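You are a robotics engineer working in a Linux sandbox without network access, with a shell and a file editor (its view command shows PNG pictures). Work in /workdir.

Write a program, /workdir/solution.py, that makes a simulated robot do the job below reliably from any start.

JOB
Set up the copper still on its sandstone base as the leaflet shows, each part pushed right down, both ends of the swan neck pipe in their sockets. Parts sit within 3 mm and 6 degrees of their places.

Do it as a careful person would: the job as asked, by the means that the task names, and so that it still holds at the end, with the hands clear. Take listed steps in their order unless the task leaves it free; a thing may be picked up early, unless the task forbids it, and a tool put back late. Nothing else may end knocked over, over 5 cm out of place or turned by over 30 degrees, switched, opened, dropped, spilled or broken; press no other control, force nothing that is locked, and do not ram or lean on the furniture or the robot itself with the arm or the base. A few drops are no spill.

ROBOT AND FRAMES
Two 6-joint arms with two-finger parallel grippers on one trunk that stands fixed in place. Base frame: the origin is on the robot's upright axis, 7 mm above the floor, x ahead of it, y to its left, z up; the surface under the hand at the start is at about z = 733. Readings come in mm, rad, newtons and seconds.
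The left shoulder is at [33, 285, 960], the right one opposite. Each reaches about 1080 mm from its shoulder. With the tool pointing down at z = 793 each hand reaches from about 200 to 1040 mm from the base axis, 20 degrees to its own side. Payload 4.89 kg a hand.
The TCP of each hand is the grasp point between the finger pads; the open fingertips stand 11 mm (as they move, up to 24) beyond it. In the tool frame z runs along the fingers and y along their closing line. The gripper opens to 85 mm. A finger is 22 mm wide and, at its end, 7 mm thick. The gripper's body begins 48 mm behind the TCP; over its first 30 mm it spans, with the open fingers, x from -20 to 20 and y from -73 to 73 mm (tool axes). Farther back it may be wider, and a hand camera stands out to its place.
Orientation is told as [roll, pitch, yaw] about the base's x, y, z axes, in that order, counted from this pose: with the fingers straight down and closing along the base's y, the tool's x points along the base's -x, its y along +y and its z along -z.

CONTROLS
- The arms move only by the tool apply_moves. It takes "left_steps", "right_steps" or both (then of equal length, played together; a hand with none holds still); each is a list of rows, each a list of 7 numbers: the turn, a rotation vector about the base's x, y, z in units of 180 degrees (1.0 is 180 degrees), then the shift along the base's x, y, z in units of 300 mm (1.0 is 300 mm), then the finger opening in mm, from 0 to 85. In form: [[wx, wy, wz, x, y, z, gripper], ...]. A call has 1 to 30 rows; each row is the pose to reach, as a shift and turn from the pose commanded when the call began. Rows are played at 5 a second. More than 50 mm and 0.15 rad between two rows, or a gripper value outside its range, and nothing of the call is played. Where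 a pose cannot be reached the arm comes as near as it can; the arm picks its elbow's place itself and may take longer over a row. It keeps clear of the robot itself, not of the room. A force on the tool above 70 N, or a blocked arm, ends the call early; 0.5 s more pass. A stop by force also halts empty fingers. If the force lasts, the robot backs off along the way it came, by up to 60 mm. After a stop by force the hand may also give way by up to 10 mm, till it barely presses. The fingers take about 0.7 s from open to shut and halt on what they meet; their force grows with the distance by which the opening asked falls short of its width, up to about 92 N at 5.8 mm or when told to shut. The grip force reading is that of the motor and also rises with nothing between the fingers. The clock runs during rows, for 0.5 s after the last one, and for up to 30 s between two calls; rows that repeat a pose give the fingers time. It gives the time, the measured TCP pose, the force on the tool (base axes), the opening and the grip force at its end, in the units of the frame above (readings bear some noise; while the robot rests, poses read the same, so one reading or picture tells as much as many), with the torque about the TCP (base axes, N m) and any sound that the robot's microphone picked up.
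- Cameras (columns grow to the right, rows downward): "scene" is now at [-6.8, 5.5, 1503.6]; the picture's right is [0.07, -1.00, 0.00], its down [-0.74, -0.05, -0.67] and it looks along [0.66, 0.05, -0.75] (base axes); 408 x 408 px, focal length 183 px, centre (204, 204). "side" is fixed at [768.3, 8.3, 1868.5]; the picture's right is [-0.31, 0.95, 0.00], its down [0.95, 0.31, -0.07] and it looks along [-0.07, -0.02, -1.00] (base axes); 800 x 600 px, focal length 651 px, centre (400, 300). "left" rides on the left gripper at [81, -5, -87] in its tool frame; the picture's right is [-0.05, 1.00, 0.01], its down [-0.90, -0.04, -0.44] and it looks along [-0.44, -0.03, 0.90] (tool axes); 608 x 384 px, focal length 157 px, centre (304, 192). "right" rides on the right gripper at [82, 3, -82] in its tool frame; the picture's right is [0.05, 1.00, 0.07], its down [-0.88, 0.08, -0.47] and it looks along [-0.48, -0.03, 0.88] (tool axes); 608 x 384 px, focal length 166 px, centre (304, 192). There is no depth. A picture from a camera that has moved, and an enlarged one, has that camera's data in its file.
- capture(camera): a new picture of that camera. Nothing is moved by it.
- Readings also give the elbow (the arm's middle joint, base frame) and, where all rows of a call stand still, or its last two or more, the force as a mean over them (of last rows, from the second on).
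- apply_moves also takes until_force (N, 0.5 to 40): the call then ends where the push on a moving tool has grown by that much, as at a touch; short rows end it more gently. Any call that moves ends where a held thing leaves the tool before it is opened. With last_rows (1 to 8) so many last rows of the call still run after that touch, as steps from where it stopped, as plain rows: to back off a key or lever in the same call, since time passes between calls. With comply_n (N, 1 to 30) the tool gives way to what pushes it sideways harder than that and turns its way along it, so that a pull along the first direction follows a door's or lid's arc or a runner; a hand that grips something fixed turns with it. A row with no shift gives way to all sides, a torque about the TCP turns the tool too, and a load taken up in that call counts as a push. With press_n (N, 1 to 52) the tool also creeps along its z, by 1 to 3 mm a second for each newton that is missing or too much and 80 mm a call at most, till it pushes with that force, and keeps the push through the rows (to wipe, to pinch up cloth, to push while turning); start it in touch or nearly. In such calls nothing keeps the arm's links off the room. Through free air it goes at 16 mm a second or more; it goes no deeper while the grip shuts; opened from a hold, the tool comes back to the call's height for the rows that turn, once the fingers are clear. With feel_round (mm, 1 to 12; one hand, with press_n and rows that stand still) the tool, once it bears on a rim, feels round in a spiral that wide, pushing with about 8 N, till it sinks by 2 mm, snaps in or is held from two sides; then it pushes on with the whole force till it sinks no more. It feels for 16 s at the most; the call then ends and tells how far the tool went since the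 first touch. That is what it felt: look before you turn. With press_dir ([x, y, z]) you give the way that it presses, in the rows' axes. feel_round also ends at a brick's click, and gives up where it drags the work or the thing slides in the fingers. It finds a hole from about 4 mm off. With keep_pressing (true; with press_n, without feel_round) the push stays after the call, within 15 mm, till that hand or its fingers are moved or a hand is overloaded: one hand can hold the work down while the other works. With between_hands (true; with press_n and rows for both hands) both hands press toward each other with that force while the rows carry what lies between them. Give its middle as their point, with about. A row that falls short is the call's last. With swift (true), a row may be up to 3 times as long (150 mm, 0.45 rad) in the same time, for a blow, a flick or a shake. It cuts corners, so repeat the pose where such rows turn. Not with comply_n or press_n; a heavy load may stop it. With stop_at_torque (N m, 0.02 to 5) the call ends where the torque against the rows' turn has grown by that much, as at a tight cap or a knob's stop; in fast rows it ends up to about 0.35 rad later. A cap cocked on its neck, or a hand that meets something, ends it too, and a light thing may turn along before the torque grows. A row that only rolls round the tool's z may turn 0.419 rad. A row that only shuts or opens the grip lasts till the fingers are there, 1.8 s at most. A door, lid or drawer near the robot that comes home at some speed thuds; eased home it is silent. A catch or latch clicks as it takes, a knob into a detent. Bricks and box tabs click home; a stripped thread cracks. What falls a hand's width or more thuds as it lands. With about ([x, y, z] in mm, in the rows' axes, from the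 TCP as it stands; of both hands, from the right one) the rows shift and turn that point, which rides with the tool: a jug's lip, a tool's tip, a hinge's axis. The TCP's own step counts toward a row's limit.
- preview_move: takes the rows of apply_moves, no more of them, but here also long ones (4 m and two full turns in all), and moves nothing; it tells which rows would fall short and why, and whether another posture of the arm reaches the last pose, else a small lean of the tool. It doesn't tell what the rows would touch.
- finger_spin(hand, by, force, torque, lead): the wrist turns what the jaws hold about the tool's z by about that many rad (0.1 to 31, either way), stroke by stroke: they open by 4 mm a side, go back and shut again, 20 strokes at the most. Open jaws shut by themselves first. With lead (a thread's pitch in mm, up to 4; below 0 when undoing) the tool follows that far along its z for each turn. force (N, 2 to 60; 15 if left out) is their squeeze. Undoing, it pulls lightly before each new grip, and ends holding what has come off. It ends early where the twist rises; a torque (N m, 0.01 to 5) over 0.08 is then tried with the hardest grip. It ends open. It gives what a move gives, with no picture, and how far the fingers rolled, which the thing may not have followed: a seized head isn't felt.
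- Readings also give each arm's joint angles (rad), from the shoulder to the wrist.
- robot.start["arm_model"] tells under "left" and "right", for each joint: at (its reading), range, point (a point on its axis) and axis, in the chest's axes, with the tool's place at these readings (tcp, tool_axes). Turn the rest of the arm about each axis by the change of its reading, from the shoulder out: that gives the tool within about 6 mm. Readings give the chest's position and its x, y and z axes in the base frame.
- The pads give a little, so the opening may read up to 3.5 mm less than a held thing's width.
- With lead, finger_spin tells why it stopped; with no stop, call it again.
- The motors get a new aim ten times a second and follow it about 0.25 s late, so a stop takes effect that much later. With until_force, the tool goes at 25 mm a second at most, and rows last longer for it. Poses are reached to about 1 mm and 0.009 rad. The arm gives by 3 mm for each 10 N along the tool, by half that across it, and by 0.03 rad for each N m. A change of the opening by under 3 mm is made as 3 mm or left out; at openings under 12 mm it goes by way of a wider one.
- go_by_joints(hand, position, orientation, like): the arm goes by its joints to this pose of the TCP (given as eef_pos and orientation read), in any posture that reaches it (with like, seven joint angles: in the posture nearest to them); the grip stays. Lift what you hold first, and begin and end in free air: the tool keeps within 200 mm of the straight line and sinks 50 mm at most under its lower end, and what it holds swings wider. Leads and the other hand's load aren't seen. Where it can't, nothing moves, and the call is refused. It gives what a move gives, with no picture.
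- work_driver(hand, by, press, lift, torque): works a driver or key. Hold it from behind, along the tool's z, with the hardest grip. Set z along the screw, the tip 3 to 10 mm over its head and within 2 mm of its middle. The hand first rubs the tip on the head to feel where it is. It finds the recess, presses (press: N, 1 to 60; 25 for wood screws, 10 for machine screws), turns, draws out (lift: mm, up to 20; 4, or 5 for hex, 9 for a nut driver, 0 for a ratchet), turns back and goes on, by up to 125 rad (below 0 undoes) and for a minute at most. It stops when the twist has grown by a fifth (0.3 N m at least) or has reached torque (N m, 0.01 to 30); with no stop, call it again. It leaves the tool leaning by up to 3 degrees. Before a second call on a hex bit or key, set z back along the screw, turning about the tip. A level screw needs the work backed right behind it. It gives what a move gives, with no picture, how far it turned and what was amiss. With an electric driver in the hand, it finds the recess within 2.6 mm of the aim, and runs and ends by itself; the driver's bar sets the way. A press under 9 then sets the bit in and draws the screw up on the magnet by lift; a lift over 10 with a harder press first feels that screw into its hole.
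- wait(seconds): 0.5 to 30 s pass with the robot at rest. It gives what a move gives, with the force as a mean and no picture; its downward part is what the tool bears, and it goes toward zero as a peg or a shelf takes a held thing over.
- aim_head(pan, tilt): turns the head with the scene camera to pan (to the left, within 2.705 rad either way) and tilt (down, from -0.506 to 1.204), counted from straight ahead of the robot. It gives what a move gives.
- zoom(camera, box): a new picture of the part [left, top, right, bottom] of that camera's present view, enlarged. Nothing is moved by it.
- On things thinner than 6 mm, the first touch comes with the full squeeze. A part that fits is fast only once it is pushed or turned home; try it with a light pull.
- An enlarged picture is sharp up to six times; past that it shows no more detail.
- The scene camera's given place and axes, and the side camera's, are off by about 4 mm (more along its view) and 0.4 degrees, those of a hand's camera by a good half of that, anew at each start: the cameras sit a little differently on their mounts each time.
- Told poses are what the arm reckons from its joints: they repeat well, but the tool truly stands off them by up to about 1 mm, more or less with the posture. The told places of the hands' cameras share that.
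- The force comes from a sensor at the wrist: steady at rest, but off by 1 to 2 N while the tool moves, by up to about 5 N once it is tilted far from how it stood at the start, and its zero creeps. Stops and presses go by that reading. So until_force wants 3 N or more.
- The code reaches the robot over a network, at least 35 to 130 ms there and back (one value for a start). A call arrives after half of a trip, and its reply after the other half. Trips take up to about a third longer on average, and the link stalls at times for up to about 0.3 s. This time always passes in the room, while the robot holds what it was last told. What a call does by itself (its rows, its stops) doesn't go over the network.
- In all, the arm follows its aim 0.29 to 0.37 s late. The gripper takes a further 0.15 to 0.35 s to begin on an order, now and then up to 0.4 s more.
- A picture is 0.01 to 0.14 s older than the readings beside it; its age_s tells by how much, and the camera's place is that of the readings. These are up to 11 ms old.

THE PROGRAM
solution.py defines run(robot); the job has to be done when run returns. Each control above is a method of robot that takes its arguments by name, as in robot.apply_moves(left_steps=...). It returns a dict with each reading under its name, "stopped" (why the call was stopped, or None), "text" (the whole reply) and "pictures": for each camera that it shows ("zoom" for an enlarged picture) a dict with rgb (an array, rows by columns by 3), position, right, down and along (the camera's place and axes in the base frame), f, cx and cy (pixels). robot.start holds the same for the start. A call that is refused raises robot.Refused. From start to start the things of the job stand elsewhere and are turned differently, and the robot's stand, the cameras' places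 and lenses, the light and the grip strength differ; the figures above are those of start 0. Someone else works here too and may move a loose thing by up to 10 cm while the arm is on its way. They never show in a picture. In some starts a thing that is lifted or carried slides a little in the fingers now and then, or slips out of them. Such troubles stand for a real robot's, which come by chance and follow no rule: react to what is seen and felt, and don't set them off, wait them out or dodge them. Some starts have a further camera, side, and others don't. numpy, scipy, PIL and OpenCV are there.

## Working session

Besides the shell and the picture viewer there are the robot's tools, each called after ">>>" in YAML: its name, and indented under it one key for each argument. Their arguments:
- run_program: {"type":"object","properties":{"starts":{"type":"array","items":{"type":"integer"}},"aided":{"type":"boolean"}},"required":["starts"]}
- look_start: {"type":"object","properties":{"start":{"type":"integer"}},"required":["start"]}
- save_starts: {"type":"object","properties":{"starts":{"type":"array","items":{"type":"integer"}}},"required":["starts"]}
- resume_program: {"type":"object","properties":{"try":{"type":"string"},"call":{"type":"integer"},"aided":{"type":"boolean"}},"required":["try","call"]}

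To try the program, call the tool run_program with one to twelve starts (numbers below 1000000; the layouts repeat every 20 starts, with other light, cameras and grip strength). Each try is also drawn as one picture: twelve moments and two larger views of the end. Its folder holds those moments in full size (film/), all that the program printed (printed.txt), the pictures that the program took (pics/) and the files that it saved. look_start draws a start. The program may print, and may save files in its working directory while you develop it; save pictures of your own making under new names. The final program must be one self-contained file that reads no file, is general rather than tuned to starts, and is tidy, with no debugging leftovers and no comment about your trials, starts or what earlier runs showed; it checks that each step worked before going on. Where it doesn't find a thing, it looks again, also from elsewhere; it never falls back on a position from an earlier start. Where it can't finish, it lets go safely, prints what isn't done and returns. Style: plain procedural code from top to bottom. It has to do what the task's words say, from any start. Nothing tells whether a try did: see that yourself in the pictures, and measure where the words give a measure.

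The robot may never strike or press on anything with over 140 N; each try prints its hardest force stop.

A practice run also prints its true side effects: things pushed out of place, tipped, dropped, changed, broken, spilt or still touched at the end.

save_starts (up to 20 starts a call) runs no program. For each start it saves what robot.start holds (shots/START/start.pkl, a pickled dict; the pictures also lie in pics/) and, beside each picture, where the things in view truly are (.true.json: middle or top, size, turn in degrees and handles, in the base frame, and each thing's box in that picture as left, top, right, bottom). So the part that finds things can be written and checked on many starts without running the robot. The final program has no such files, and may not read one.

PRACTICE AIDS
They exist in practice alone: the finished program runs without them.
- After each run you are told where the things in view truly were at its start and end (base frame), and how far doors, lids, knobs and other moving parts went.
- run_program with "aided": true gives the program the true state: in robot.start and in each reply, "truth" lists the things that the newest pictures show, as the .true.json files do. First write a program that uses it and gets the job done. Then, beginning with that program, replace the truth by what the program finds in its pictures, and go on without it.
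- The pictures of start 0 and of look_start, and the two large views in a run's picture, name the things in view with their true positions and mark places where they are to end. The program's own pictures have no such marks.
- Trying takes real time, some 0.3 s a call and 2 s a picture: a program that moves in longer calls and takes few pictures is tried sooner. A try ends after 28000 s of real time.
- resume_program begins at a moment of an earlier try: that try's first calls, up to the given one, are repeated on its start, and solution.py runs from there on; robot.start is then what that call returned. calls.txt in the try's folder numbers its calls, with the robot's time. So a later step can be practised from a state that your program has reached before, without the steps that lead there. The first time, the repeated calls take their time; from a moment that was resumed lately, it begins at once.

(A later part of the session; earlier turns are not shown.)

```bash
cd /workdir && cat src/e_find.py src/f_room.py
```

```text
# ---------------------------------------------------------------- finding things in a picture

# Hue (degrees), saturation, and brightness as a share of the table's: each from, to.
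COLOURS = {
    "stone": (5, 44, 0.33, 0.70, 0.85, 99), "wood": (12, 44, 0.33, 0.74, 0.45, 2.2),
    "paper": (-40, 100, -1, 0.38, 1.05, 99), "copper": (-10, 33, 0.57, 2, 0.15, 99),
    "brass": (28, 72, 0.50, 2, 0.20, 99), "blue": (203, 245, 0.44, 2, 0.15, 2.5),
    "iron": (-99, 999, -1, 2, -1, 0.42), "brown": (-10, 45, 0.20, 2, 0.15, 1.15),
}

# How far a pose may be off, as fit takes it.
STANDING = (20, 20, 0, 0, 0, 0.3, 0.003)
ANY_SIZE = (30, 30, 0, 0, 0, 0.3, 0.05)
CLOSE_UP = (2, 2, 0, 0, 0, 0.03, 0.01)
IN_SEAT = (3, 3, 0.3, 0.02, 0.02, 0.03, 0)
IN_HAND = (8, 0.5, 8, 0, 0.2, 0.003, 0)
FIRM_IN_HAND = (0.05, 0.5, 0.05, 0.0005, 0.0005, 0.003, 0)
ROLLED_IN_HAND = (0.05, 0.5, 0.05, 0.05, 0.0005, 0.04, 0)
ASKEW_IN_HAND = (8, 1, 8, 0.05, 0.2, 0.04, 0)
HEAD_ASKEW = (20, 20, 8, 0.004, 0.004, 0.007, 0)
SHIFTED = (5, 5, 0, 0, 0, 0, 0)
ANY_POSE = (20, 20, 20, 0.1, 0.1, 0.1, 0)

# Matches that need no second thought, that count in a search, that count where the thing was if it shows nowhere
# else, and that confirm a pose already known.
SURE, LIKELY, DIM, FAINT = 0.8, 0.6, 0.4, 0.33
SIZES = (0.93, 1.0, 1.07)


def make_view(picture):
    """A picture with its camera's pose and the maps that searches and fits work on."""
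    pose = make_pose(picture["position"])
    pose[:3, :3] = Rotation.from_matrix(np.c_[picture["right"], picture["down"], picture["along"]]).as_matrix()
    smooth = cv2.GaussianBlur(picture["rgb"].astype(np.float32), (0, 0), 0.7)
    gx, gy = cv2.Sobel(smooth, -1, 1, 0) / 8, cv2.Sobel(smooth, -1, 0, 1) / 8
    xx, yy, xy = (gx * gx).sum(2), (gy * gy).sum(2), (gx * gy).sum(2)
    grain = max(1.5, 1.5 * float(np.sqrt(np.median(xx + yy))))
    hue, saturation, value = cv2.split(cv2.cvtColor(smooth, cv2.COLOR_RGB2HSV))
    least = grain * np.clip(0.7 + value / 30, 0, 2.5)
    edges = np.dstack([xx - yy, 2 * xy]) / (xx + yy + least ** 2)[..., None]
    table = ((abs(hue - 160) < 85) | (saturation < 0.15)) & (value > 50)
    light = min(np.median(value[table]), 150) if table.mean() > 0.05 else 90
    hsv = np.dstack([(hue + 60) % 360 - 60, saturation, value / light])
    return {"rgb": picture["rgb"], "pose": pose, "f": picture["f"], "smooth": smooth, "grain": grain,
            "centre": np.array([picture["cx"], picture["cy"]]) - 0.5, "edges": edges, "hsv": hsv,
            "table": table.astype(np.float32), "cover": np.zeros((0, 3, 3)), "partners": [], "play": 0}


def likeness(hsv, colour, slack=0.5):
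    """From 0 to 1, how well each pixel has one of the COLOURS."""
    low, high = np.array(COLOURS[colour], np.float32).reshape(3, 2).T
    like = np.clip(slack + np.minimum(hsv - low, high - hsv) / np.float32([8, 0.1, 0.15]), 0, 1).prod(-1)
    glint = (colour in ("copper", "brass")) & (hsv[..., 2] > 1.6) & (hsv[..., 0] < 75)
    return np.maximum(like, np.float32(0.6) * glint)


def extent(shape):
    """The middle of a shape and half its size along its axes."""
    low, high = shape["faces"].min((0, 1)), shape["faces"].max((0, 1))
    return (low + high) / 2, (high - low) / 2


def agreement(edges, pixels, across):
    """From -1 to 1, how well the picture's edges at these pixels lie at right angles to across."""
    found = sample(edges, pixels)
    return found[..., 0] * (across[:, 0] ** 2 - across[:, 1] ** 2) + found[..., 1] * 2 * across.prod(1)


def match(view, shape, pose, scale):
    """From 0 to 1, how well the picture shows this shape at this pose, by its edges and its colours."""
    _, pixels, across = outline_in_view(view, shape, pose, scale, 300)
    if len(pixels) < 25:
        return 0.0
    near = pixels + np.array([-1, 0, 1])[:, None, None] * across
    edges = np.clip((agreement(view["edges"], near, across).max(0) - 0.25) / 0.45, 0, 1).mean()
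    eye, faces = view["pose"][:3, 3], apply(pose, shape["faces"] * scale)
    spots, index = scatter(faces, np.maximum(-np.linalg.det(faces - eye), 0), 150)
    pixels = project(view, spots)
    shown = in_picture(view, pixels) & ~hidden(spots, np.r_[faces, view["cover"]], eye)
    if not shown.any():
        return 0.0
    hsv = view["hsv"][tuple(pixels[shown, ::-1].round().astype(int).T)]
    wanted = shape["colours"][index][shown]
    share = sum(likeness(hsv[wanted == colour], colour, 1.5).sum() for colour in set(wanted)) / len(wanted)
    return float(edges * min(1.0, 0.35 + share))


def bare_share(view, shape, pose, scale):
    """How much of a shape's outline is in the picture and hidden by nothing else."""
    whole = outline(shape, apply(np.linalg.inv(pose), view["pose"][:3, 3]) / scale, 160)[0]
    return len(outline_in_view(view, shape, pose, scale, 160)[0]) / len(whole)


def best_of(findings):
    return max(findings, key=lambda finding: finding[0], default=(0.0, None, None))


def track(view, shape, pose, scale, freedom, reach_mm, frame=None):
    """Fits a pose that is nearly right to a view and its partners. Gives a finding: match, pose and scale."""
    views = [dict(each) for each in (view, *view["partners"])]
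    pose, scale = fit(views, shape, pose, scale, freedom, reach_mm, frame)
    return np.mean([match(each, shape, pose, scale) for each in views]), pose, scale


def search(view, shape, poses, scale, span, step, freedom, tool=None):
    """Tries the poses, shifted by up to span over the table or between a tool's fingers, and fits the best few."""
    marks = np.arange(-np.ceil(span / step), np.ceil(span / step) + 1) * step
    axes = np.eye(3)[:2] if tool is None else tool[:3, [0, 2]].T
    shifts = np.stack(np.meshgrid(marks, marks), -1).reshape(-1, 2) @ axes
    depth = max(apply(np.linalg.inv(view["pose"]) @ poses[0], extent(shape)[0] * scale)[2], 50)
    edges = cv2.GaussianBlur(view["edges"], (0, 0), max(0.6 * step * view["f"] / depth, 0.5))
    tried = []
    for pose in poses:
        points, _, across = outline_in_view(view, shape, pose, scale, 160)
        if len(points) >= 15:
            pixels = project(view, points + shifts[:, None])
            scores = (agreement(edges, pixels, across) * in_picture(view, pixels)).sum(1) / (len(points) + 20)
            tried.append((-scores.max(), len(tried), make_pose(shifts[scores.argmax()]) @ pose))
    return best_of(track(view, shape, pose, scale, freedom, step, tool) for _, _, pose in sorted(tried)[:6])


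def colour_spots(view, shape, pose, scale, span, count):
    """The likeliest places, by its colour, of the middle of a shape that is shifted from pose by up to span."""
    middle, half = apply(pose, extent(shape)[0] * scale), extent(shape)[1] * scale
    radius = np.sqrt(np.prod(np.sort(half)[1:]))
    step = max(min(radius / 6, half.min() / 2), 3.0)
    marks = np.arange(-span - 2 * radius, span + 2 * radius, step)
    places = middle + np.stack(np.meshgrid(marks, marks, [0.0]), -1)[:, :, 0]
    pixels = project(view, places)
    free = np.ones(view["rgb"].shape[:2], np.uint8)
    higher = view["cover"][..., 2].max(1) > apply(pose, shape["faces"] * scale)[..., 2].min()
    for corners in np.clip(project(view, view["cover"][higher]), -9999, 9999).astype(np.int32):
        cv2.fillConvexPoly(free, corners, 0)
    patch = sample(likeness(view["hsv"], shape["colours"][0]) * free, pixels) * in_picture(view, pixels)
    table = sample(view["table"], pixels) * in_picture(view, pixels)
    if half.min() < 0.2 * radius:
        # So thin a thing shows only as a streak, with the table or a known thing on both sides.
        table = np.maximum(table, 1 - sample(free, pixels))
        patch *= cv2.morphologyEx(table, cv2.MORPH_CLOSE, np.ones((int(5 * half.min() / step),) * 2))
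    patch = cv2.GaussianBlur(patch, (0, 0), 0.8 * radius / step) * (radius / step) ** 2 / 4
    xx, yy, xy = (cv2.Sobel(patch, -1, *order) for order in ((2, 0), (0, 2), (1, 1)))
    blob = -(xx + yy) / 2 - np.hypot((xx - yy) / 2, xy)
    peaks = (blob == cv2.dilate(blob, np.ones((7, 7)))) & (blob > 0.03)
    peaks &= np.linalg.norm(places - middle, axis=-1) <= span
    on_table = cv2.GaussianBlur(table, (0, 0), 1.5 * radius / step)
    return places[peaks][np.argsort(-(blob * (0.02 + on_table ** 2))[peaks])[:count]]


def find(view, shape, poses, scale, span, freedom, count=8, taken=()):
    """Looks for a shape in any of these poses, with its middle within span of the first one's and off those taken."""
    middle, half = (scale * value for value in extent(shape))
    best = best_of([])
    for spot in colour_spots(view, shape, poses[0], scale, span, count):
        there = [make_pose((spot - apply(pose, middle)) * [1, 1, 0]) @ pose for pose in poses]
        score, pose, size = search(view, shape, there, scale, 0.7 * half.max(), half.max() / 16, freedom)
        if score > best[0] and all(np.linalg.norm(apply(pose, middle) - other) > 25 for other in taken):
            best = best_of([best, (score * min(1, 0.3 + bare_share(view, shape, pose, size)), pose, size)])
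        if best[0] > SURE:
            break
    return best


# ---------------------------------------------------------------- reach and room

def finger_reach(opening):
    """How far the fingertips stand beyond the TCP."""
    return 24.5 - 13.5 * (max(opening, 0) / 85) ** 2.4


def shoulder_of(hand):
    return np.array([60.0, 420.0 * hand["side"], 960.0])


def posture(hand, tool):
    """At a tool pose: how far the arm is stretched, its wrist's roll, and balls (x, y, z, radius) along its links."""
    shoulder, flange = shoulder_of(hand), apply(tool, [0, 0, -242])
    x, y, _ = flange - shoulder
    heading = np.arctan2(y, x) + hand["side"] * np.arcsin(134 / max(np.hypot(x, y), 134))
    left = np.array([-np.sin(heading), np.cos(heading), 0.0])
    outward, link = hand["side"] * left, unit(np.cross(tool[:3, 2], left))
    wrist = flange - 100 * link + 127 * outward
    stretch, way = np.linalg.norm(wrist - shoulder), unit(wrist - shoulder)
    along = min((425 ** 2 - 392 ** 2 + stretch ** 2) / (2 * stretch), 425)
    elbow = shoulder + along * way + np.sqrt(425 ** 2 - along ** 2) * np.cross(way, left)
    links = [(shoulder - 138 * outward, elbow - 138 * outward, 62, 7), (elbow, wrist, 50, 9),
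             (wrist + 30 * outward, wrist - 127 * outward, 45, 5), (flange - 130 * link, flange, 43, 5)]
    balls = np.concatenate([np.linspace([*a, radius], [*b, radius], count) for a, b, radius, count in links])
    return stretch, np.arctan2(-link @ tool[:3, 1], -link @ tool[:3, 0]), balls


def strain(hand, tool):
    """Zero where the arm is at ease at a tool pose, growing toward its limits, and infinite past them."""
    stretch, roll, _ = posture(hand, tool)
    if not 190 < stretch < 808 or abs(roll) > 2.93:
        return np.inf
    return (max(stretch - 750, 280 - stretch, 0) / 45) ** 2 + (max(abs(roll) - 2.3, 0) / 0.6) ** 2


def robot_balls(hand, tool, opening):
    """Balls that fill the fingers, the gripper, its camera and the arm."""
    tip, pad, knuckle = finger_reach(opening), opening / 2, 19 + 0.42 * opening
    finger = np.array([(x, pad + 4, tip - z, 4.5) for x in (-7, 0, 7) for z in (4.5, 13, 22)]
                      + [(0, pad + 7, tip - 33, 11), (0, pad + 12, tip - 47, 16), (0, knuckle, -58, 20),
                         (0, knuckle, -80, 21), (0, 14, -70, 22)])
    body = [(0, 0, -110, 45), (0, 0, -150, 45), (0, 0, -195, 45), (86, 0, -98, 33), (58, 0, -120, 28)]
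    balls = np.r_[finger, finger * [1, -1, 1, 1], body]
    return np.r_[np.c_[apply(tool, balls[:, :3]), balls[:, 3]], posture(hand, tool)[2]]


def spots_of(job, name):
    pose, scale = job["things"][name]
    return apply(pose, SHAPES[name]["spots"] * scale)


def obstacles(job, without):
    return cKDTree(np.concatenate([np.zeros((1, 3))] + [spots_of(job, n) for n in job["things"] if n != without]))


def gaps(job, room, balls):
    """The room between each ball and the nearest obstacle or the table."""
    nearest = room.query(balls[:, :3], distance_upper_bound=140)[0]
    return np.minimum(nearest, balls[:, 2] - job["table"]) - balls[:, 3]


def crowding(job, room, hand, tool, opening):
    """Near zero where the arm can come straight down to a tool pose with room to spare, infinite where it can't."""
    balls = robot_balls(hand, tool, opening)
    free = np.min([gaps(job, room, balls + [0, 0, height, 0]) for height in (0, 25, 60)], axis=0)
    if (free < 0.15 * balls[:, 3]).any():
        return np.inf
    return (np.exp(-free / (3 + 0.3 * balls[:, 3])) * np.minimum(balls[:, 3] / 5, 4)).sum()


def clear_height(job, room, hand, tool):
    """The lowest height of the TCP, from that of the tool pose up, at which the arm and its load are well clear."""
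    balls = robot_balls(hand, tool, max(hand["width"], hand["opening"]))
    if hand["holds"]:
        load = apply(tool @ hand["load"], SHAPES[hand["holds"]]["spots"][::10] * job["scale"])
        balls = np.r_[balls, np.c_[load, np.full(len(load), 3)]]
    for lift in range(300, -1, -15):
        if gaps(job, room, balls + [0, 0, lift, 0]).min() < 26:
            return tool[2, 3] + lift + 15
    return tool[2, 3]


def line(start, goal, step=45, spin=0.0, timing=1.0):
    """Poses that lead straight from start to goal. Of the turn, spin is made about the upright; timing delays it."""
    rest = turn_between(start, make_pose([0, 0, 0], -spin) @ goal)
    fine = np.linspace(0, 1, 400)
    gone, turned = (fine, fine ** timing) if timing >= 1 else (fine ** (1 / timing), fine)
    rows = np.cumsum(np.maximum(np.diff(gone, prepend=0) * (distance(start, goal) + 1e-6) / step,
                                np.diff(turned, prepend=0) * (abs(spin) + np.linalg.norm(rest)) / 0.14))
    poses = []
    for mark in np.linspace(0, rows[-1], int(np.ceil(rows[-1])) + 1)[1:]:
        share = np.interp(mark, rows, turned)
        pose = make_pose(start[:3, 3] + np.interp(mark, rows, gone) * (goal - start)[:3, 3], share * spin)
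        pose[:3, :3] = pose[:3, :3] @ turn(share * rest) @ start[:3, :3]
        poses.append(pose)
    return poses


def route(job, hand, goal):
    """Poses that lead over all obstacles to goal, or as low over it as is clear, turning as the wrist allows."""
    start = hand["aim"]
    spin = wrap(yaw_of(goal) - yaw_of(start))
    spin += 2 * np.pi * round((posture(hand, goal)[1] - posture(hand, start)[1] - spin) / (2 * np.pi))
    upright = tool_pose((start + goal)[:3, 3] / 2, yaw_of(start) + spin / 2)
    ways = [line(start, goal, 45, spin, timing) for timing in (1, 4, 0.25)]
    ways.append(line(start, upright, 45, spin / 2) + line(upright, goal, 45, spin / 2))
    way = [start] + min(ways, key=lambda poses: max(790, *(posture(hand, pose)[0] for pose in poses)))
    room = obstacles(job, hand["holds"])
    heights = np.array([clear_height(job, room, hand, pose) for pose in way])
    end = at_height(goal, heights[-1])
    heights = np.max([heights, np.r_[heights[1:], 0], np.r_[0, heights[:-1]]], axis=0)
    heights = np.minimum(np.maximum.accumulate(heights), np.maximum.accumulate(heights[::-1])[::-1])
    corners = [start] + [at_height(pose, height) for pose, height in zip(way, heights)] + [end]
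    return [pose for a, b in zip(corners, corners[1:]) if not np.allclose(a, b) for pose in line(a, b, 49)] or [end]
```

```bash
cd /workdir && cat src/g_move.py src/h_look.py
```

```text
# ---------------------------------------------------------------- moving

def note(job, reply):
    """Takes over the readings of a reply."""
    for name, hand in job["hands"].items():
        about = Rotation.from_euler("xyz", reply[name + "_orientation"]).as_rotvec()
        hand["tool"] = nudge(np.eye(4), reply[name + "_eef_pos"], about) @ tool_pose([0, 0, 0], 0)
        hand["width"], hand["force"] = reply[name + "_width"], reply[name + "_force"]


def play(job, hand, poses, **options):
    """Plays poses as rows, counted from the hand's aim (the pose last commanded). Tells why it stopped, if it did."""
    for first in range(0, len(poses), 22):
        start, batch = hand["aim"], poses[first:first + 22]
        rows = [[*turn_between(start, pose) / np.pi, *(pose - start)[:3, 3] / 300, hand["opening"]] for pose in batch]
        reply = job["robot"].apply_moves(**{hand["name"] + "_steps": np.array(rows).tolist()}, **options)
        note(job, reply)
        hand["aim"] = batch[-1]
        if reply["stopped"]:
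            return reply["stopped"]
    return None


def go(job, hand, poses):
    """Moves through free air and checks that the hand got there."""
    stopped = play(job, hand, poses)
    error = np.linalg.inv(hand["aim"]) @ hand["tool"]
    off = np.linalg.norm(error[:3, 3])
    share = 1.0 if stopped or off > 2 else 0.4
    hand["aim"] = nudge(hand["aim"], share * error[:3, 3], share * turn_between(np.eye(4), error))
    if stopped:
        raise RuntimeError(stopped)
    if off > 10 or np.linalg.norm(turn_between(np.eye(4), error)) > 0.1:
        hand["failed"].append(poses[-1])
        raise RuntimeError(f"the {hand['name']} hand fell short")


def travel(job, hand, goal):
    go(job, hand, route(job, hand, goal))


def ease(job, hand, goal, step=12):
    go(job, hand, line(hand["aim"], goal, step))


def come_down(job, hand, goal):
    """Goes to a pose in a tight place, from straight above."""
    way = route(job, hand, goal)
    go(job, hand, way + line(way[-1], goal, 22))


def lower(job, hand, height, force, step):
    """Goes straight down until the TCP is at height or meets that force. Tells whether it met it."""
    stopped = play(job, hand, line(hand["aim"], at_height(hand["aim"], height), step), until_force=force)
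    if stopped:
        hand["aim"] = at_height(hand["aim"], hand["tool"][2, 3])
    return bool(stopped)


def feel_in(job, hand):
    """Has a part that bears on a rim feel round for its way in."""
    play(job, hand, [hand["aim"]] * 2, press_n=10, press_dir=[0, 0, -1], feel_round=5)
    hand["aim"] = hand["tool"]


def set_fingers(job, hand, opening):
    hand["opening"] = opening
    play(job, hand, [hand["aim"]] * 3)


def park(job, hand):
    """Takes a hand out of the other's way and out of the head's view."""
    goal = tool_pose([440, 560 * hand["side"], 1120], 0)
    if distance(hand["aim"], goal) > 10:
        travel(job, hand, goal)


def make_way(job, hand):
    for other in job["hands"].values():
        if other is not hand:
            park(job, other)


# ---------------------------------------------------------------- looking

def finger_faces(opening):
    """What the gripper hides from a camera, in the tool frame."""
    tip, pad = finger_reach(opening), opening / 2
    finger = [(pad + 7, 11.5, 7.3, tip - 40, tip + 0.5), (pad + 18, 15, 15, -45, tip - 35),
              (pad + 22, 20, 22, -80, -36)]
    fingers = [box(0, side * y, *size) for y, *size in finger for side in (1, -1)]
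    return np.concatenate([box(0, 0, 20, 40, -80, -53), *fingers])


def enlarged(job, name, camera, points, margin):
    """An enlarged view of these points and margin mm around them."""
    size = np.array(camera["rgb"].shape[1::-1])
    around = points[::7, None] + margin * np.r_[camera["pose"][:3, :2].T, -camera["pose"][:3, :2].T]
    pixels = np.clip(project(camera, around), 0, size)
    low, high = pixels.min((0, 1)), pixels.max((0, 1))
    half = size / 2 * max(((high - low) / size).max(), 0.17)
    middle = np.clip((low + high) / 2, half, size - half)
    frame = np.r_[middle - half, middle + half].round().astype(int).tolist()
    return make_view(job["robot"].zoom(camera=name, box=frame)["pictures"]["zoom"])


def look(job, hand, points, margin):
    """A close view of these points by a hand's camera."""
    camera = dict(hand["lens"], pose=hand["tool"] @ hand["mount"])
    view = enlarged(job, hand["name"], camera, points, margin)
    return dict(view, pose=camera["pose"], tool=hand["tool"], cover=apply(hand["tool"], finger_faces(hand["width"])))


def align_head(job, view, name, span, freedom):
    """Corrects the pose of the head's camera, and of its view, to agree with the hands on where a thing is."""
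    pose, scale = job["things"][name]
    view["pose"] = job["head"]["pose"]
    score, seen, _ = search(covered(job, view, name), SHAPES[name], [pose], scale, span, span / 15, freedom)
    if score > LIKELY:
        view["pose"] = job["head"]["pose"] = pose @ np.linalg.inv(seen) @ view["pose"]


def head_close_up(job, hand, points):
    """A close view, by the head's camera, of these points near a hand."""
    balls = [lathe([(0, z - r), (r, z - r / 2), (r, z + r / 2), (0, z + r)], x, y, 8)
             for x, y, z, r in robot_balls(hand, hand["tool"], hand["width"]) if r > 25]
    view = enlarged(job, "scene", job["head"], points, 60)
    view["cover"] = np.concatenate([apply(hand["tool"], finger_faces(hand["width"])), *balls])
    for name in ("cooler", "dome"):
        if name in job["things"]:
            align_head(job, view, name, 8, SHIFTED)
    return dict(view, pose=job["head"]["pose"])


def paired(job, hand, view, pose):
    """A hand's view of the pipe, which shows it edge on, and the head's, each with the other as its partner."""
    other = covered(job, head_close_up(job, hand, apply(pose, SHAPES["pipe"]["spots"] * job["scale"])), "pipe")
    if bare_share(other, SHAPES["pipe"], pose, job["scale"]) < 0.2:
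        return [view]
    view, other = dict(view, play=0.05), dict(other, play=0.15)
    return [dict(view, partners=[other]), dict(other, partners=[view])]


def head_picture(job):
    """A sharp picture of the whole table, joined from six enlarged ones."""
    make_way(job, None)
    centre = job["head"]["centre"] + 0.5
    side = 2 * int(min(0.265 * job["head"]["f"], centre[0] / 3))
    left, top = int(centre[0] - 1.5 * side), int(centre[1] - side)
    tiles = [[job["robot"].zoom(camera="scene", box=[x, y, x + side, y + side])["pictures"]["zoom"]
              for x in range(left, left + 3 * side, side)] for y in (top, top + side)]
    return dict(tiles[0][0], rgb=np.vstack([np.hstack([tile["rgb"] for tile in row]) for row in tiles]))


def viewpoint(job, hand, target, height, spin=0.0, lean=0.0, aside=0.0):
    """A clear tool pose within reach from which the camera looks down on target, or None."""
    x, y, _ = target - shoulder_of(hand)
    room = obstacles(job, hand["holds"])
    for more in (0, 0.15, 0.3, 0.45, -0.2):
        upright = nudge(make_pose(target, np.arctan2(y, x)), about=[0, -lean - more, 0])
        tool = nudge(upright @ tool_pose([0, 0, height], spin), [-45, aside, 0])
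        tool[2, 3] = clear_height(job, room, hand, tool)
        if strain(hand, tool) < 1.5:
            return tool
    return None


def covered(job, view, *shown):
    """The view with all other known things counted among what hides those shown."""
    faces = [apply(pose, SHAPES[name]["faces"] * scale) for name, (pose, scale) in job["things"].items()
             if name not in (*shown, "leaflet") and in_picture(view, project(view, spots_of(job, name))).any()]
    return dict(view, cover=np.concatenate([view["cover"], *faces]))


def riders_of(job, name):
    """The things that go along when this one is moved."""
    return {"base": job["seated"], "holder": ["pipe"] if job["pipe in holder"] else []}.get(name, [])


def in_holder(job):
    """The pose of the pipe when it stands in its holder."""
    return raised(job["things"]["holder"][0], 14 * job["scale"])


def put(job, name, pose):
    """Notes where a thing now is, and with it those that ride on it."""
    things = job["things"]
    before, size = things.get(name, (pose, job["scale"]))
    things[name] = (pose, size)
    for rider in riders_of(job, name):
        put(job, rider, in_holder(job) if name == "holder" else pose @ np.linalg.inv(before) @ things[rider][0])


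def is_round(name):
    return name in PARTS and PARTS[name]["yaw"] is None


def middle_of(job, name):
    pose, scale = job["things"][name]
    return apply(pose, extent(SHAPES[name])[0] * scale)


def over_table(job, name, pose):
    """How high over the table the lowest point of a thing is at this pose."""
    return apply(pose, SHAPES[name]["faces"] * job["scale"])[..., 2].min() - job["table"]


def standing_poses(job, name, place):
    yaws = np.radians([0] if is_round(name) else range(0, 360, 6))
    return [make_pose([*place[:2], job["table"]], yaw) for yaw in yaws]


def lying_poses(job, name, place, tilt):
    """A part on the table at this tilt (degrees), in steps all the way round."""
    about = np.radians([tilt, 0, 0] if name == "pipe" else [0, tilt, 0])
    pose = nudge(nudge(np.eye(4), about=about), -extent(SHAPES[name])[0] * job["scale"])
    pose = raised(pose, -over_table(job, name, pose))
    return [make_pose([*place[:2], 0], yaw) @ pose for yaw in np.radians(range(0, 360, 15 if is_round(name) else 6))]


def resting_poses(job, name, place):
    """The ways in which a thing may rest on the table."""
    tilts = PARTS[name]["tilts"] if name in job["fallen"] else ()
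    lying = [pose for tilt in tilts for pose in lying_poses(job, name, place, tilt)]
    return lying if name == "pipe" else standing_poses(job, name, place) + lying


def poses_on_base(job, name):
    """The ways in which a fallen part may rest on the base, where a round one may also lean on a ring."""
    place = middle_of(job, "base")
    leaning = [pose for tilt in (20, 45, 60, 75) if is_round(name) for pose in lying_poses(job, name, place, tilt)]
    return [raised(pose, 20 * job["scale"]) for pose in resting_poses(job, name, place) + leaning]


def settled(job, view, name, pose):
    """A fallen part's pose, moved along the line of sight onto the table or the base, if it is about that high."""
    ray = pose[:3, 3] - view["pose"][:3, 3]
    x, y, _ = apply(np.linalg.inv(job["things"]["base"][0]) @ pose, extent(SHAPES[name])[0]) / job["scale"]
    high = over_table(job, name, pose) - (20 * job["scale"] if abs(x) < 135 and abs(y) < 75 else 0)
    if high < 0.04 * np.linalg.norm(ray):
        pose = make_pose(-high * ray / ray[2]) @ pose
    if is_round(name):
        pose = nudge(pose, about=[0, 0, np.arctan2(pose[2, 1], pose[2, 0])])
    return pose


def with_riders(job, view, name, found):
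    """A finding judged anew, with the things that ride on the one found counted among what hides it there."""
    if found[1] is None or not riders_of(job, name):
        return found
    trial = dict(job, things=dict(job["things"]))
    put(trial, name, found[1])
    return track(covered(trial, view, name), SHAPES[name], found[1], job["scale"], STANDING, 2)


def refind(job, view, name, span, least=DIM):
    """Looks for a thing where it was and then within span of that. Notes its pose and tells whether it was found."""
    shape, scale, group = SHAPES[name], job["scale"], (name, *riders_of(job, name))
    bare, freedom = covered(job, view, *group), ANY_POSE if name in job["fallen"] else STANDING
    found, place = best_of([]), [700, 0]
    if name in job["things"]:
        pose, place = job["things"][name][0], middle_of(job, name)
        found = track(covered(job, view, name), shape, pose, scale, freedom, 2)
        if found[0] < SURE:
            found = best_of([found, with_riders(job, view, name, search(bare, shape, [pose], scale, 24, 2, freedom))])
    if span and found[0] < SURE:
        taken = [middle_of(job, other) for other in job["things"] if other not in group] + job["empty"]
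        moved = find(bare, shape, resting_poses(job, name, place), scale, span, freedom, 8, taken)
        if name in job["fallen"] and moved[0] < SURE:
            moved = best_of([moved, find(bare, shape, poses_on_base(job, name), scale, 170, freedom, 8, taken)])
        moved = with_riders(job, view, name, moved)
        found = moved if moved[0] > max(found[0], LIKELY) else found
    if found[0] < least:
        return False
    put(job, name, settled(job, view, name, found[1]) if name in job["fallen"] else found[1])
    return True


def find_leaflet(job, picture):
    """Finds the leaflet by its rim, with the print painted over."""
    paper = (likeness(make_view(picture)["hsv"], "paper") > 0.5).astype(np.uint8)
    rgb = picture["rgb"].copy()
    for contour in cv2.findContours(paper, cv2.RETR_EXTERNAL, cv2.CHAIN_APPROX_SIMPLE)[0]:
        cv2.fillConvexPoly(rgb, cv2.convexHull(contour), (255, 250, 235))
    view, poses = make_view(dict(picture, rgb=rgb)), standing_poses(job, "leaflet", [700, 0])[10:21]
    score, pose, scale = best_of(find(view, SHAPES["leaflet"], poses, size, 750, ANY_SIZE, 3) for size in SIZES)
    if score > 0.4:
        job["things"]["leaflet"] = (pose, scale)


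def views_from_above(job):
    """Yields views of the table, piece by piece, from the hands' cameras."""
    for hand in job["hands"].values():
        make_way(job, hand)
        for x, y in ((480, 340), (480, 90), (820, 90), (820, 340)):
            target = np.array([x, y * hand["side"], job["table"]])
            tool = viewpoint(job, hand, target, 400)
            if tool is not None and not hand["holds"]:
                travel(job, hand, tool)
                yield look(job, hand, target[None], 280)


def find_base(job, view):
    poses = standing_poses(job, "base", [700, 0])
    score, pose, scale = best_of(find(view, SHAPES["base"], poses, size, 750, ANY_SIZE, 3) for size in SIZES)
    if score > LIKELY:
        job["things"]["base"], job["scale"] = (pose, scale), scale
    return score > LIKELY


def adjust(job, hand, views, height_known):
    """Adjusts the base's pose and size and the camera's mount until the views agree. Gives the poorest match."""
    (pose, scale), shape, mount = job["things"]["base"], SHAPES["base"], hand["mount"]
    height, size = (0.1, 0.0005) if height_known else (20, 0.1)
    stiffness = 1 / np.r_[20, 20, height, 1e-6, 1e-6, 0.3, size, [2] * 3, [0.003] * 3, [0.2] * 3 * len(views)] ** 2
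    gone = np.zeros(len(stiffness))
    for reach in np.geomspace(8, 0.5, 14):
        matrix, pull = np.diag(stiffness), -stiffness * gone
        for number, view in enumerate(views):
            own = slice(13 + 3 * number, 16 + 3 * number)
            view["pose"] = make_pose(gone[own]) @ view["tool"] @ mount
            points, gradient, offsets, weights = edge_equations(view, shape, pose, scale, reach, 400)
            rows = np.zeros((len(points), len(gone)))
            rows[:, :7] = motion_rows(pose, points, gradient)
            rows[:, 7:13] = -motion_rows(view["pose"], points, gradient)[:, :6]
            rows[:, own] = -gradient
            matrix += rows.T @ (rows * weights[:, None])
            pull += rows.T @ (weights * offsets)
        step = np.linalg.solve(matrix, pull)
        gone += step
        pose, scale = nudge(pose, step[:3], step[3:6]), scale * (1 + step[6])
        mount = nudge(mount, step[7:10], step[10:13])
    return min(match(view, shape, pose, scale) for view in views), pose, scale, mount


def calibrate(job, hand, height_known):
    """Looks at the base from four sides to learn its size, the table's height and how the camera sits on the hand."""
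    make_way(job, hand)
    for _ in range(3):
        views = []
        for stance in ((1.4, 0, 60), (0, 0.55, -90), (0, 0.55, 90), (-1.4, 0, -60)):
            tool = viewpoint(job, hand, apply(job["things"]["base"][0], [0, 0, 20]), 165, *stance)
            if tool is not None:
                travel(job, hand, tool)
                views.append(look(job, hand, spots_of(job, "base"), 25))
                if not refind(job, views[-1], "base", 0, LIKELY):
                    refind(job, look(job, hand, spots_of(job, "base"), 130), "base", 150)
        if len(views) >= 3:
            score, pose, scale, mount = adjust(job, hand, views, height_known)
            if score > LIKELY:
                job["things"]["base"], hand["mount"] = (pose, scale), mount
                job.update(scale=scale, table=pose[2, 3])
                return
    raise RuntimeError(f"the {hand['name']} camera's views of the base don't agree")


def survey(job, view, names):
    """Finds the named things anywhere on the table: in this view, and those that it doesn't show from above."""
    missing = [name for name in names if not refind(job, view, name, 750)]
    for view in views_from_above(job) if missing else []:
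        missing = [name for name in missing if not refind(job, view, name, 750)]
        if not missing:
            break
    return missing


def head_view(job, picture):
    view = make_view(picture)
    align_head(job, view, "base", 30, HEAD_ASKEW)
    return view


def find_lost(job, name):
    """Looks all over the table for a thing, upright or not, and for the pipe first in and on its holder."""
    view, found = head_view(job, head_picture(job)), best_of([])
    job["fallen"] |= {name} & set(PARTS)
    if name == "pipe":
        poses = [raised(in_holder(job), height) for height in range(0, 16, 3)]
        found = search(covered(job, view), SHAPES[name], poses, job["scale"], 6, 1, IN_SEAT)
    if found[0] > LIKELY:
        put(job, name, found[1])
    elif survey(job, view, [name]):
        job["empty"].clear()
        raise RuntimeError(f"the {name} is nowhere to be seen")


def learn_scene(job):
    """Finds the base, calibrates both hands on it, and finds the rest."""
    picture = head_picture(job)
    find_leaflet(job, picture)
    if not find_base(job, make_view(picture)) and not any(find_base(job, view) for view in views_from_above(job)):
        raise RuntimeError("the base is nowhere to be seen")
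    for number, hand in enumerate(job["hands"].values()):
        calibrate(job, hand, number > 0)
    picture = head_picture(job)
    find_leaflet(job, picture)
    names = ["holder", "pot", "cooler", "dome", "column", "burner", "stove", "bracket", "flask"]
    survey(job, head_view(job, picture), names)
```

```bash
cd /workdir && sed -n 1,330p src/i_job.py
```

```text
# ---------------------------------------------------------------- choosing a grip

SPINS = np.radians(range(0, 360, 15))
HOVER = 90

# The sides from which the parts that aren't round may be taken: a cost, the tool's yaw, and how much higher it grips.
SIDES = {"pipe": [(0, 0, 0), (0, np.pi, 0)],
         "bracket": [(0, 0, 0), (3, np.pi, 0), (15, np.pi / 2, 5), (15, -np.pi / 2, 5)]}


def seat_of(job, name):
    """Where a part is to end: in the mouths that take it, as near to its place on the base as their play allows."""
    part, scale, things = PARTS[name], job["scale"], job["things"]
    mouths = np.array([apply(things[host][0], scale * np.array(point)) for host, point in part["mouths"].items()])
    x, y, _ = mouths[-1] - mouths[0]
    yaw = np.arctan2(y, x) if len(mouths) > 1 else yaw_of(things["base"][0]) + (part["yaw"] or 0)
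    place = apply(things["base"][0], scale * np.array(part["place"]))
    off = (mouths.mean(0) - place) * [1, 1, 0]
    return make_pose(place + unit(off) * max(np.linalg.norm(off) - 0.5 * is_round(name), 0), yaw)


def off_place(job, name, pose):
    """How far, sideways, the middle of a part at this pose is from where it belongs on the base."""
    base, middle = job["things"]["base"][0], [0, 0, extent(SHAPES[name])[0][2] * job["scale"]]
    return (apply(pose, middle) - apply(base, job["scale"] * np.array(PARTS[name]["place"]))) * [1, 1, 0]


def pipe_sleeve(job):
    """The pose of the pipe's sleeve in the pipe's frame, with x along it."""
    return nudge(np.eye(4), [0, 0, 82.6 * job["scale"]], [0, 0.127, 0])


def places_in_seat(job, hand, name):
    """The poses in which a part may be put in, each with its cost."""
    return [(0, nudge(seat_of(job, name), about=[0, 0, spin])) for spin in (SPINS if is_round(name) else [0])]


def places_aside(job, hand, name):
    """The poses in which a part may be set down, each with its cost: upright, lying more handily, or as it hangs."""
    spots = np.array([(x, y * hand["side"], job["table"]) for x in range(420, 761, 30) for y in range(-150, 451, 30)])
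    free = obstacles(job, name).query(spots)[0]
    spot = spots[np.argmin(np.linalg.norm(spots - middle_of(job, name), axis=1) - 8 * np.minimum(free, 130))]
    tilts = (0, 17, -17) if is_round(name) else (0,)
    places = [(abs(tilt) / 2, pose) for tilt in tilts for pose in lying_poses(job, name, spot, tilt)]
    if name == "pipe":
        places = [(0, in_holder(job))]
    elif tilt_of(job["things"][name][0]) > 1:
        places += [(70 + 30 * pose[0, 2], pose) for pose in lying_poses(job, name, spot, 90)]
    if hand["holds"]:
        hanging = tool_pose(spot, 0) @ hand["load"]
        places.append((200, raised(hanging, 3 - over_table(job, name, hanging))))
    return places


def places_between(job, hand, name):
    """The poses in which a hand may hold the pipe out, with its top leaning toward the other hand."""
    middle = [480, 0, job["table"] + 330]
    leaning = [nudge(make_pose(middle, yaw), about=[hand["side"] * np.pi / 4, 0, 0]) for yaw in (0, 0.4, -0.4)]
    return [(cost, nudge(pose, about=[0, 0, spin]) @ np.linalg.inv(pipe_sleeve(job)))
            for cost, pose in zip((0, 2, 2), leaning) for spin in (0, np.pi)]


def top_grips(job, name):
    """Yields the ways to hold a part by its sides: a cost, the tool's pose in the part's frame, and the width held."""
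    tips, width = PARTS[name]["tips"] * job["scale"], PARTS[name]["width"] * job["scale"]
    most = 0.75 + tilt_of(job["things"][name][0])
    for lean in sorted(np.arange(-2.5, 2.6, 0.25), key=abs):
        for cost, spin, higher in SIDES.get(name, [(0, 0, 0)]) if abs(lean) <= most else []:
            pivot = tool_pose([0, 0, tips + higher + 9 * abs(np.cos(lean)) + 11 * abs(np.sin(lean))], spin)
            yield cost, nudge(nudge(pivot, about=[0, lean, 0]), [0, 0, 9 - finger_reach(width)]), width


def cross_grips(job, name):
    """Like top_grips, for the pipe when it lies flat: across its tube, leaving the sleeve free."""
    width = 8.8 * job["scale"]
    for lean, overlap in ((0, 6), (0.25, 3.4), (-0.25, 3.4)):
        for along in (43, -43):
            for roll, spin in ((0.5, 0), (0.5, 1), (-0.5, 0), (-0.5, 1)):
                pivot = nudge(pipe_sleeve(job), [along, 0, 0], [roll * np.pi, 0, 0])
                pivot = nudge(nudge(pivot, about=[0, 0, spin * np.pi]), about=[0, lean, 0])
                yield 20 * abs(lean), nudge(pivot, [0, 0, overlap * job["scale"] - finger_reach(width)]), width


def peek_pose(name, tool):
    """A pose above and beside this one, from which the camera sees past the held part to its seat."""
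    lean = tool[2, 0]
    shift = (60 + 150 * lean, 35, 75) if name == "pipe" else (45 + 60 * lean, 0, PARTS[name]["depth"] + 55)
    return make_pose(turn([0, 0, yaw_of(tool)]) @ shift) @ tool


def effort(job, room, hand, tool, above, opening):
    """What it costs a hand to come to a tool pose by way of the pose above."""
    lean = np.pi - tilt_of(tool)
    cost = 5 * lean + max(strain(hand, tool), strain(hand, above)) if lean < 1.2 else np.inf
    if cost < np.inf:
        cost += crowding(job, room, hand, tool, min(opening, 85))
        cost += 0.25 * abs(posture(hand, tool)[1] - posture(hand, hand["aim"])[1])
        cost += 10 * sum(alike(tool, other) or alike(above, other) for other in hand["failed"])
    return cost


def best_place(job, room, hand, name, load, width, places):
    """The least cost of bringing a part so held to one of the places, and that place's number."""
    tools = [(cost, pose @ np.linalg.inv(load)) for cost, pose in places]
    costs = [cost + effort(job, room, hand, tool, peek_pose(name, tool), width + 14) for cost, tool in tools]
    return min(costs), int(np.argmin(costs))


def best_grip(job, name, grips_for, places_for):
    """The easiest way for a free hand to take a part and bring it to a place: hand, tool pose, load and width."""
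    pose, room = job["things"][name][0], obstacles(job, name)
    spins = [0] if not is_round(name) else SPINS if abs(pose[2, 2]) > 0.9 else [0, np.pi]
    least, best = np.inf, None
    for hand in job["hands"].values():
        places = places_for(job, hand, name)
        for extra, grip, width in [] if hand["holds"] else grips_for(job, name):
            tools = [nudge(pose, about=[0, 0, spin]) @ grip for spin in spins]
            costs = [effort(job, room, hand, tool, raised(tool, HOVER), width + 20) + distance(hand["aim"], tool) / 600
                     for tool in tools]
            cost, load = extra + min(costs), np.linalg.inv(grip)
            if cost < least:
                cost += best_place(job, room, hand, name, load, width, places)[0]
            if cost < least:
                least, best = cost, (hand, tools[np.argmin(costs)], load, width)
    if best is None:
        raise RuntimeError(f"no hand can take the {name} where it is to go")
    return best


def choose_place(job, hand, places_for):
    """The number of the easiest place for the held part."""
    name = hand["holds"]
    places = places_for(job, hand, name)
    cost, number = best_place(job, obstacles(job, name), hand, name, hand["load"], hand["held_width"], places)
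    if cost == np.inf:
        raise RuntimeError(f"the {name} can't be put down as it is held")
    return number


# ---------------------------------------------------------------- taking and letting go

def marker_of(job, name):
    """The thing by which a part is found."""
    return "holder" if name == "pipe" and job["pipe in holder"] else name


def forget(job, name):
    """Notes that a thing is not where it was thought to be."""
    job["empty"].append(middle_of(job, name))
    del job["things"][name]


def look_before_taking(job, hand, name):
    """Finds a part and its neighbours anew from above. Tells whether the part is there."""
    name = marker_of(job, name)
    view = look(job, hand, spots_of(job, name), 125)
    if not refind(job, view, name, 150):
        forget(job, name)
        return False
    for other in list(job["things"]):
        loose = other not in (name, "leaflet", "pipe", *job["seated"])
        if loose and in_picture(view, project(view, spots_of(job, other))).mean() > 0.8:
            refind(job, view, other, 0, SURE)
    job["empty"].clear()
    return True


def look_afresh(job, name):
    """Has the nearest hand that can look at a part do so. Forgets where the part was unless that shows it."""
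    middle = middle_of(job, marker_of(job, name))
    for hand in sorted(job["hands"].values(), key=lambda hand: -hand["side"] * middle[1]):
        tool = viewpoint(job, hand, middle, 150)
        if tool is not None:
            make_way(job, hand)
            travel(job, hand, tool)
            look_before_taking(job, hand, name)
            return
    forget(job, marker_of(job, name))


def look_between_fingers(job, hand, name):
    """Checks that a part is just where the open fingers expect it and, if it has fallen, the way up it seemed."""
    view = covered(job, look(job, hand, spots_of(job, name), 15), name)
    shape, scale, freedom = SHAPES[name], job["scale"], ANY_POSE if name in job["fallen"] else CLOSE_UP
    score, pose, size = track(view, shape, job["things"][name][0], scale, freedom, 2)
    middle = extent(shape)[0] * scale
    flipped = [nudge(nudge(pose, middle, [np.pi, 0, 0]), -middle)] if name in job["fallen"] else []
    rival = best_of(search(view, shape, [other], scale, 24, 1.5, freedom) for other in [pose] + flipped)
    if score < max(FAINT, rival[0] - 0.15):
        if rival[0] > LIKELY:
            put(job, name, rival[1])
        raise RuntimeError(f"the {name} is not between the fingers")
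    job["things"][name] = (pose, size)


def back_off(job, hand):
    """Draws the open fingers back along their length and then upward."""
    back = nudge(hand["aim"], [0, 0, -36])
    go(job, hand, line(hand["aim"], back, 12) + line(back, raised(back, 25)))


def close_on(job, hand, name, load, width):
    """Shuts the fingers and checks that they hold the part. The hand's load is the part's pose in the tool frame."""
    set_fingers(job, hand, 0)
    if not max(width - 6, 3) < hand["width"] < width + 3:
        hand["failed"].append(hand["aim"])
        set_fingers(job, hand, min(width + 20, 85))
        back_off(job, hand)
        raise RuntimeError(f"the fingers didn't close on the {name}")
    hand.update(holds=name, load=load, held_width=width, misses=0)


def take(job, name, grips_for, places_for):
    """Picks a part up so that it can go to one of its places. Gives the hand that holds it."""
    hand, grip, load, width = best_grip(job, name, grips_for, places_for)
    for _ in range(4):
        make_way(job, hand)
        hand["opening"] = min(width + 20, 85)
        travel(job, hand, raised(grip, HOVER))
        if not look_before_taking(job, hand, name):
            hand["failed"].append(grip)
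            raise RuntimeError(f"the {name} is not where it was")
        hand, grip, load, width = best_grip(job, name, grips_for, places_for)
        if sideways(hand["aim"], grip) < 40:
            break
    else:
        raise RuntimeError(f"the {name} doesn't stay in one place")
    come_down(job, hand, at_height(grip, max(spots_of(job, name)[:, 2].max() + 24, grip[2, 3] + 20)))
    if lower(job, hand, grip[2, 3], 8, 4) and hand["tool"][2, 3] > grip[2, 3] + 3:
        hand["failed"].append(grip)
        raise RuntimeError(f"the fingers met something on their way down to the {name}")
    look_between_fingers(job, hand, name)
    load[[0, 2], 3] = (np.linalg.inv(hand["tool"]) @ job["things"][name][0])[[0, 2], 3]
    close_on(job, hand, name, load, width)
    job["pipe in holder"] &= name != "pipe"
    ease(job, hand, raised(hand["aim"], 24))
    return hand


def release(job, hand):
    name = hand["holds"]
    job["things"][name] = (hand["tool"] @ hand["load"], job["things"][name][1])
    job["fallen"].add(name)
    hand["holds"] = None
    set_fingers(job, hand, hand["held_width"] + 14)
    back_off(job, hand)


def hand_over(job, giver):
    """Passes the pipe to the other hand, which takes it by its sleeve. Gives that hand."""
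    make_way(job, giver)
    place = places_between(job, giver, "pipe")[choose_place(job, giver, places_between)][1]
    travel(job, giver, place @ np.linalg.inv(giver["load"]))
    check_load(job, giver, look(job, giver, held_spots(job, giver), 20))
    taker, grip, load, width = best_grip(job, "pipe", top_grips, places_in_seat)
    taker["opening"] = width + 20
    travel(job, taker, nudge(grip, [0, 0, -HOVER]))
    ease(job, taker, grip)
    close_on(job, taker, "pipe", load, width)
    release(job, giver)
    make_way(job, taker)
    return taker


# ---------------------------------------------------------------- checking

def held_spots(job, hand):
    return apply(hand["tool"] @ hand["load"], SHAPES[hand["holds"]]["spots"] * job["scale"])


def held_across(hand):
    return abs(hand["load"][2, 1]) > 0.7


def between_pads(job, hand, pose):
    """Whether the held part, at this pose, would reach in between the finger pads."""
    x, _, z = apply(np.linalg.inv(hand["tool"]) @ pose, SHAPES[hand["holds"]]["spots"] * job["scale"]).T
    return ((abs(x) < 11) & (abs(finger_reach(hand["width"]) - 20 - z) < 20)).any()


def check_load(job, hand, view, pipe_freedom=ROLLED_IN_HAND):
    """Finds how the part now lies in the fingers, in which it may have slid, swung and rolled."""
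    name, tool = hand["holds"], hand["tool"]
    shape, size, pose = SHAPES[name], job["things"][name][1], tool @ hand["load"]
    edge_on = name == "pipe" and not held_across(hand)
    views = paired(job, hand, view, pose) if edge_on else [view]
    freedom = IN_HAND if edge_on and len(views) == 1 else ASKEW_IN_HAND
    near = IN_HAND if name != "pipe" else pipe_freedom if len(views) > 1 else freedom
    slid = kept = track(views[0], shape, pose, size, near, len(views), tool)
    rounds = [(each, [0, 0.42, 0], (0, 20), 14) for each in views]
    rounds += [(each, 0.3 * hand["load"][:3, 0], (0,), 10) for each in views[1:]]
    for each, most, depths, span in rounds + [(views[-1], [0, 0.12, 0], (0,), 6)]:
        poses = [nudge(tool, [0, 0, depth], share * np.array(most)) @ np.linalg.inv(tool) @ slid[1]
                 for depth in depths for share in np.linspace(-1, 1, 13)]
        found = search(each, shape, poses, size, span, span / 12, freedom, tool)
        if found[0] > slid[0] and between_pads(job, hand, found[1]):
            slid = found
    score, pose, _ = slid if slid[0] > kept[0] + 0.06 / max(hand["misses"], 1) else kept
    if score < FAINT:
        raise RuntimeError(f"the {name} doesn't show in the fingers")
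    hand["load"], job["things"][name] = np.linalg.inv(tool) @ pose, (pose, size)


def check_base(job, hand):
    """Finds the base anew, and what the hand holds. Gives the view."""
    points = np.r_[spots_of(job, "base"), held_spots(job, hand)] if hand["holds"] else spots_of(job, "base")
    for margin, span, least in ((20, 0, LIKELY), (130, 150, DIM)):
        view = look(job, hand, points, margin)
        if hand["holds"]:
            check_load(job, hand, view)
        if refind(job, view, "base", span, least):
            return view
    raise RuntimeError("the base is not where it was")


def base_has_moved(job, hand):
    """Finds the base anew, and tells whether it has gone further than a part that is pushed in may drag it."""
    before = job["things"]["base"][0]
    found = refind(job, look(job, hand, spots_of(job, "base"), 40), "base", 150)
    return not found or distance(before, job["things"]["base"][0]) > 7


def check_seated(job, hand, view, name):
    """Whether a part is in its seat, as far as a hand's view shows. Notes that, and just where it is."""
    shape, seat, scale = SHAPES[name], seat_of(job, name), job["scale"]
    view, pose = covered(job, view, name), at_height(job["things"][name][0], seat[2, 3])
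    if name in job["seated"] and bare_share(view, shape, pose, scale) < 0.25:
        return True
```

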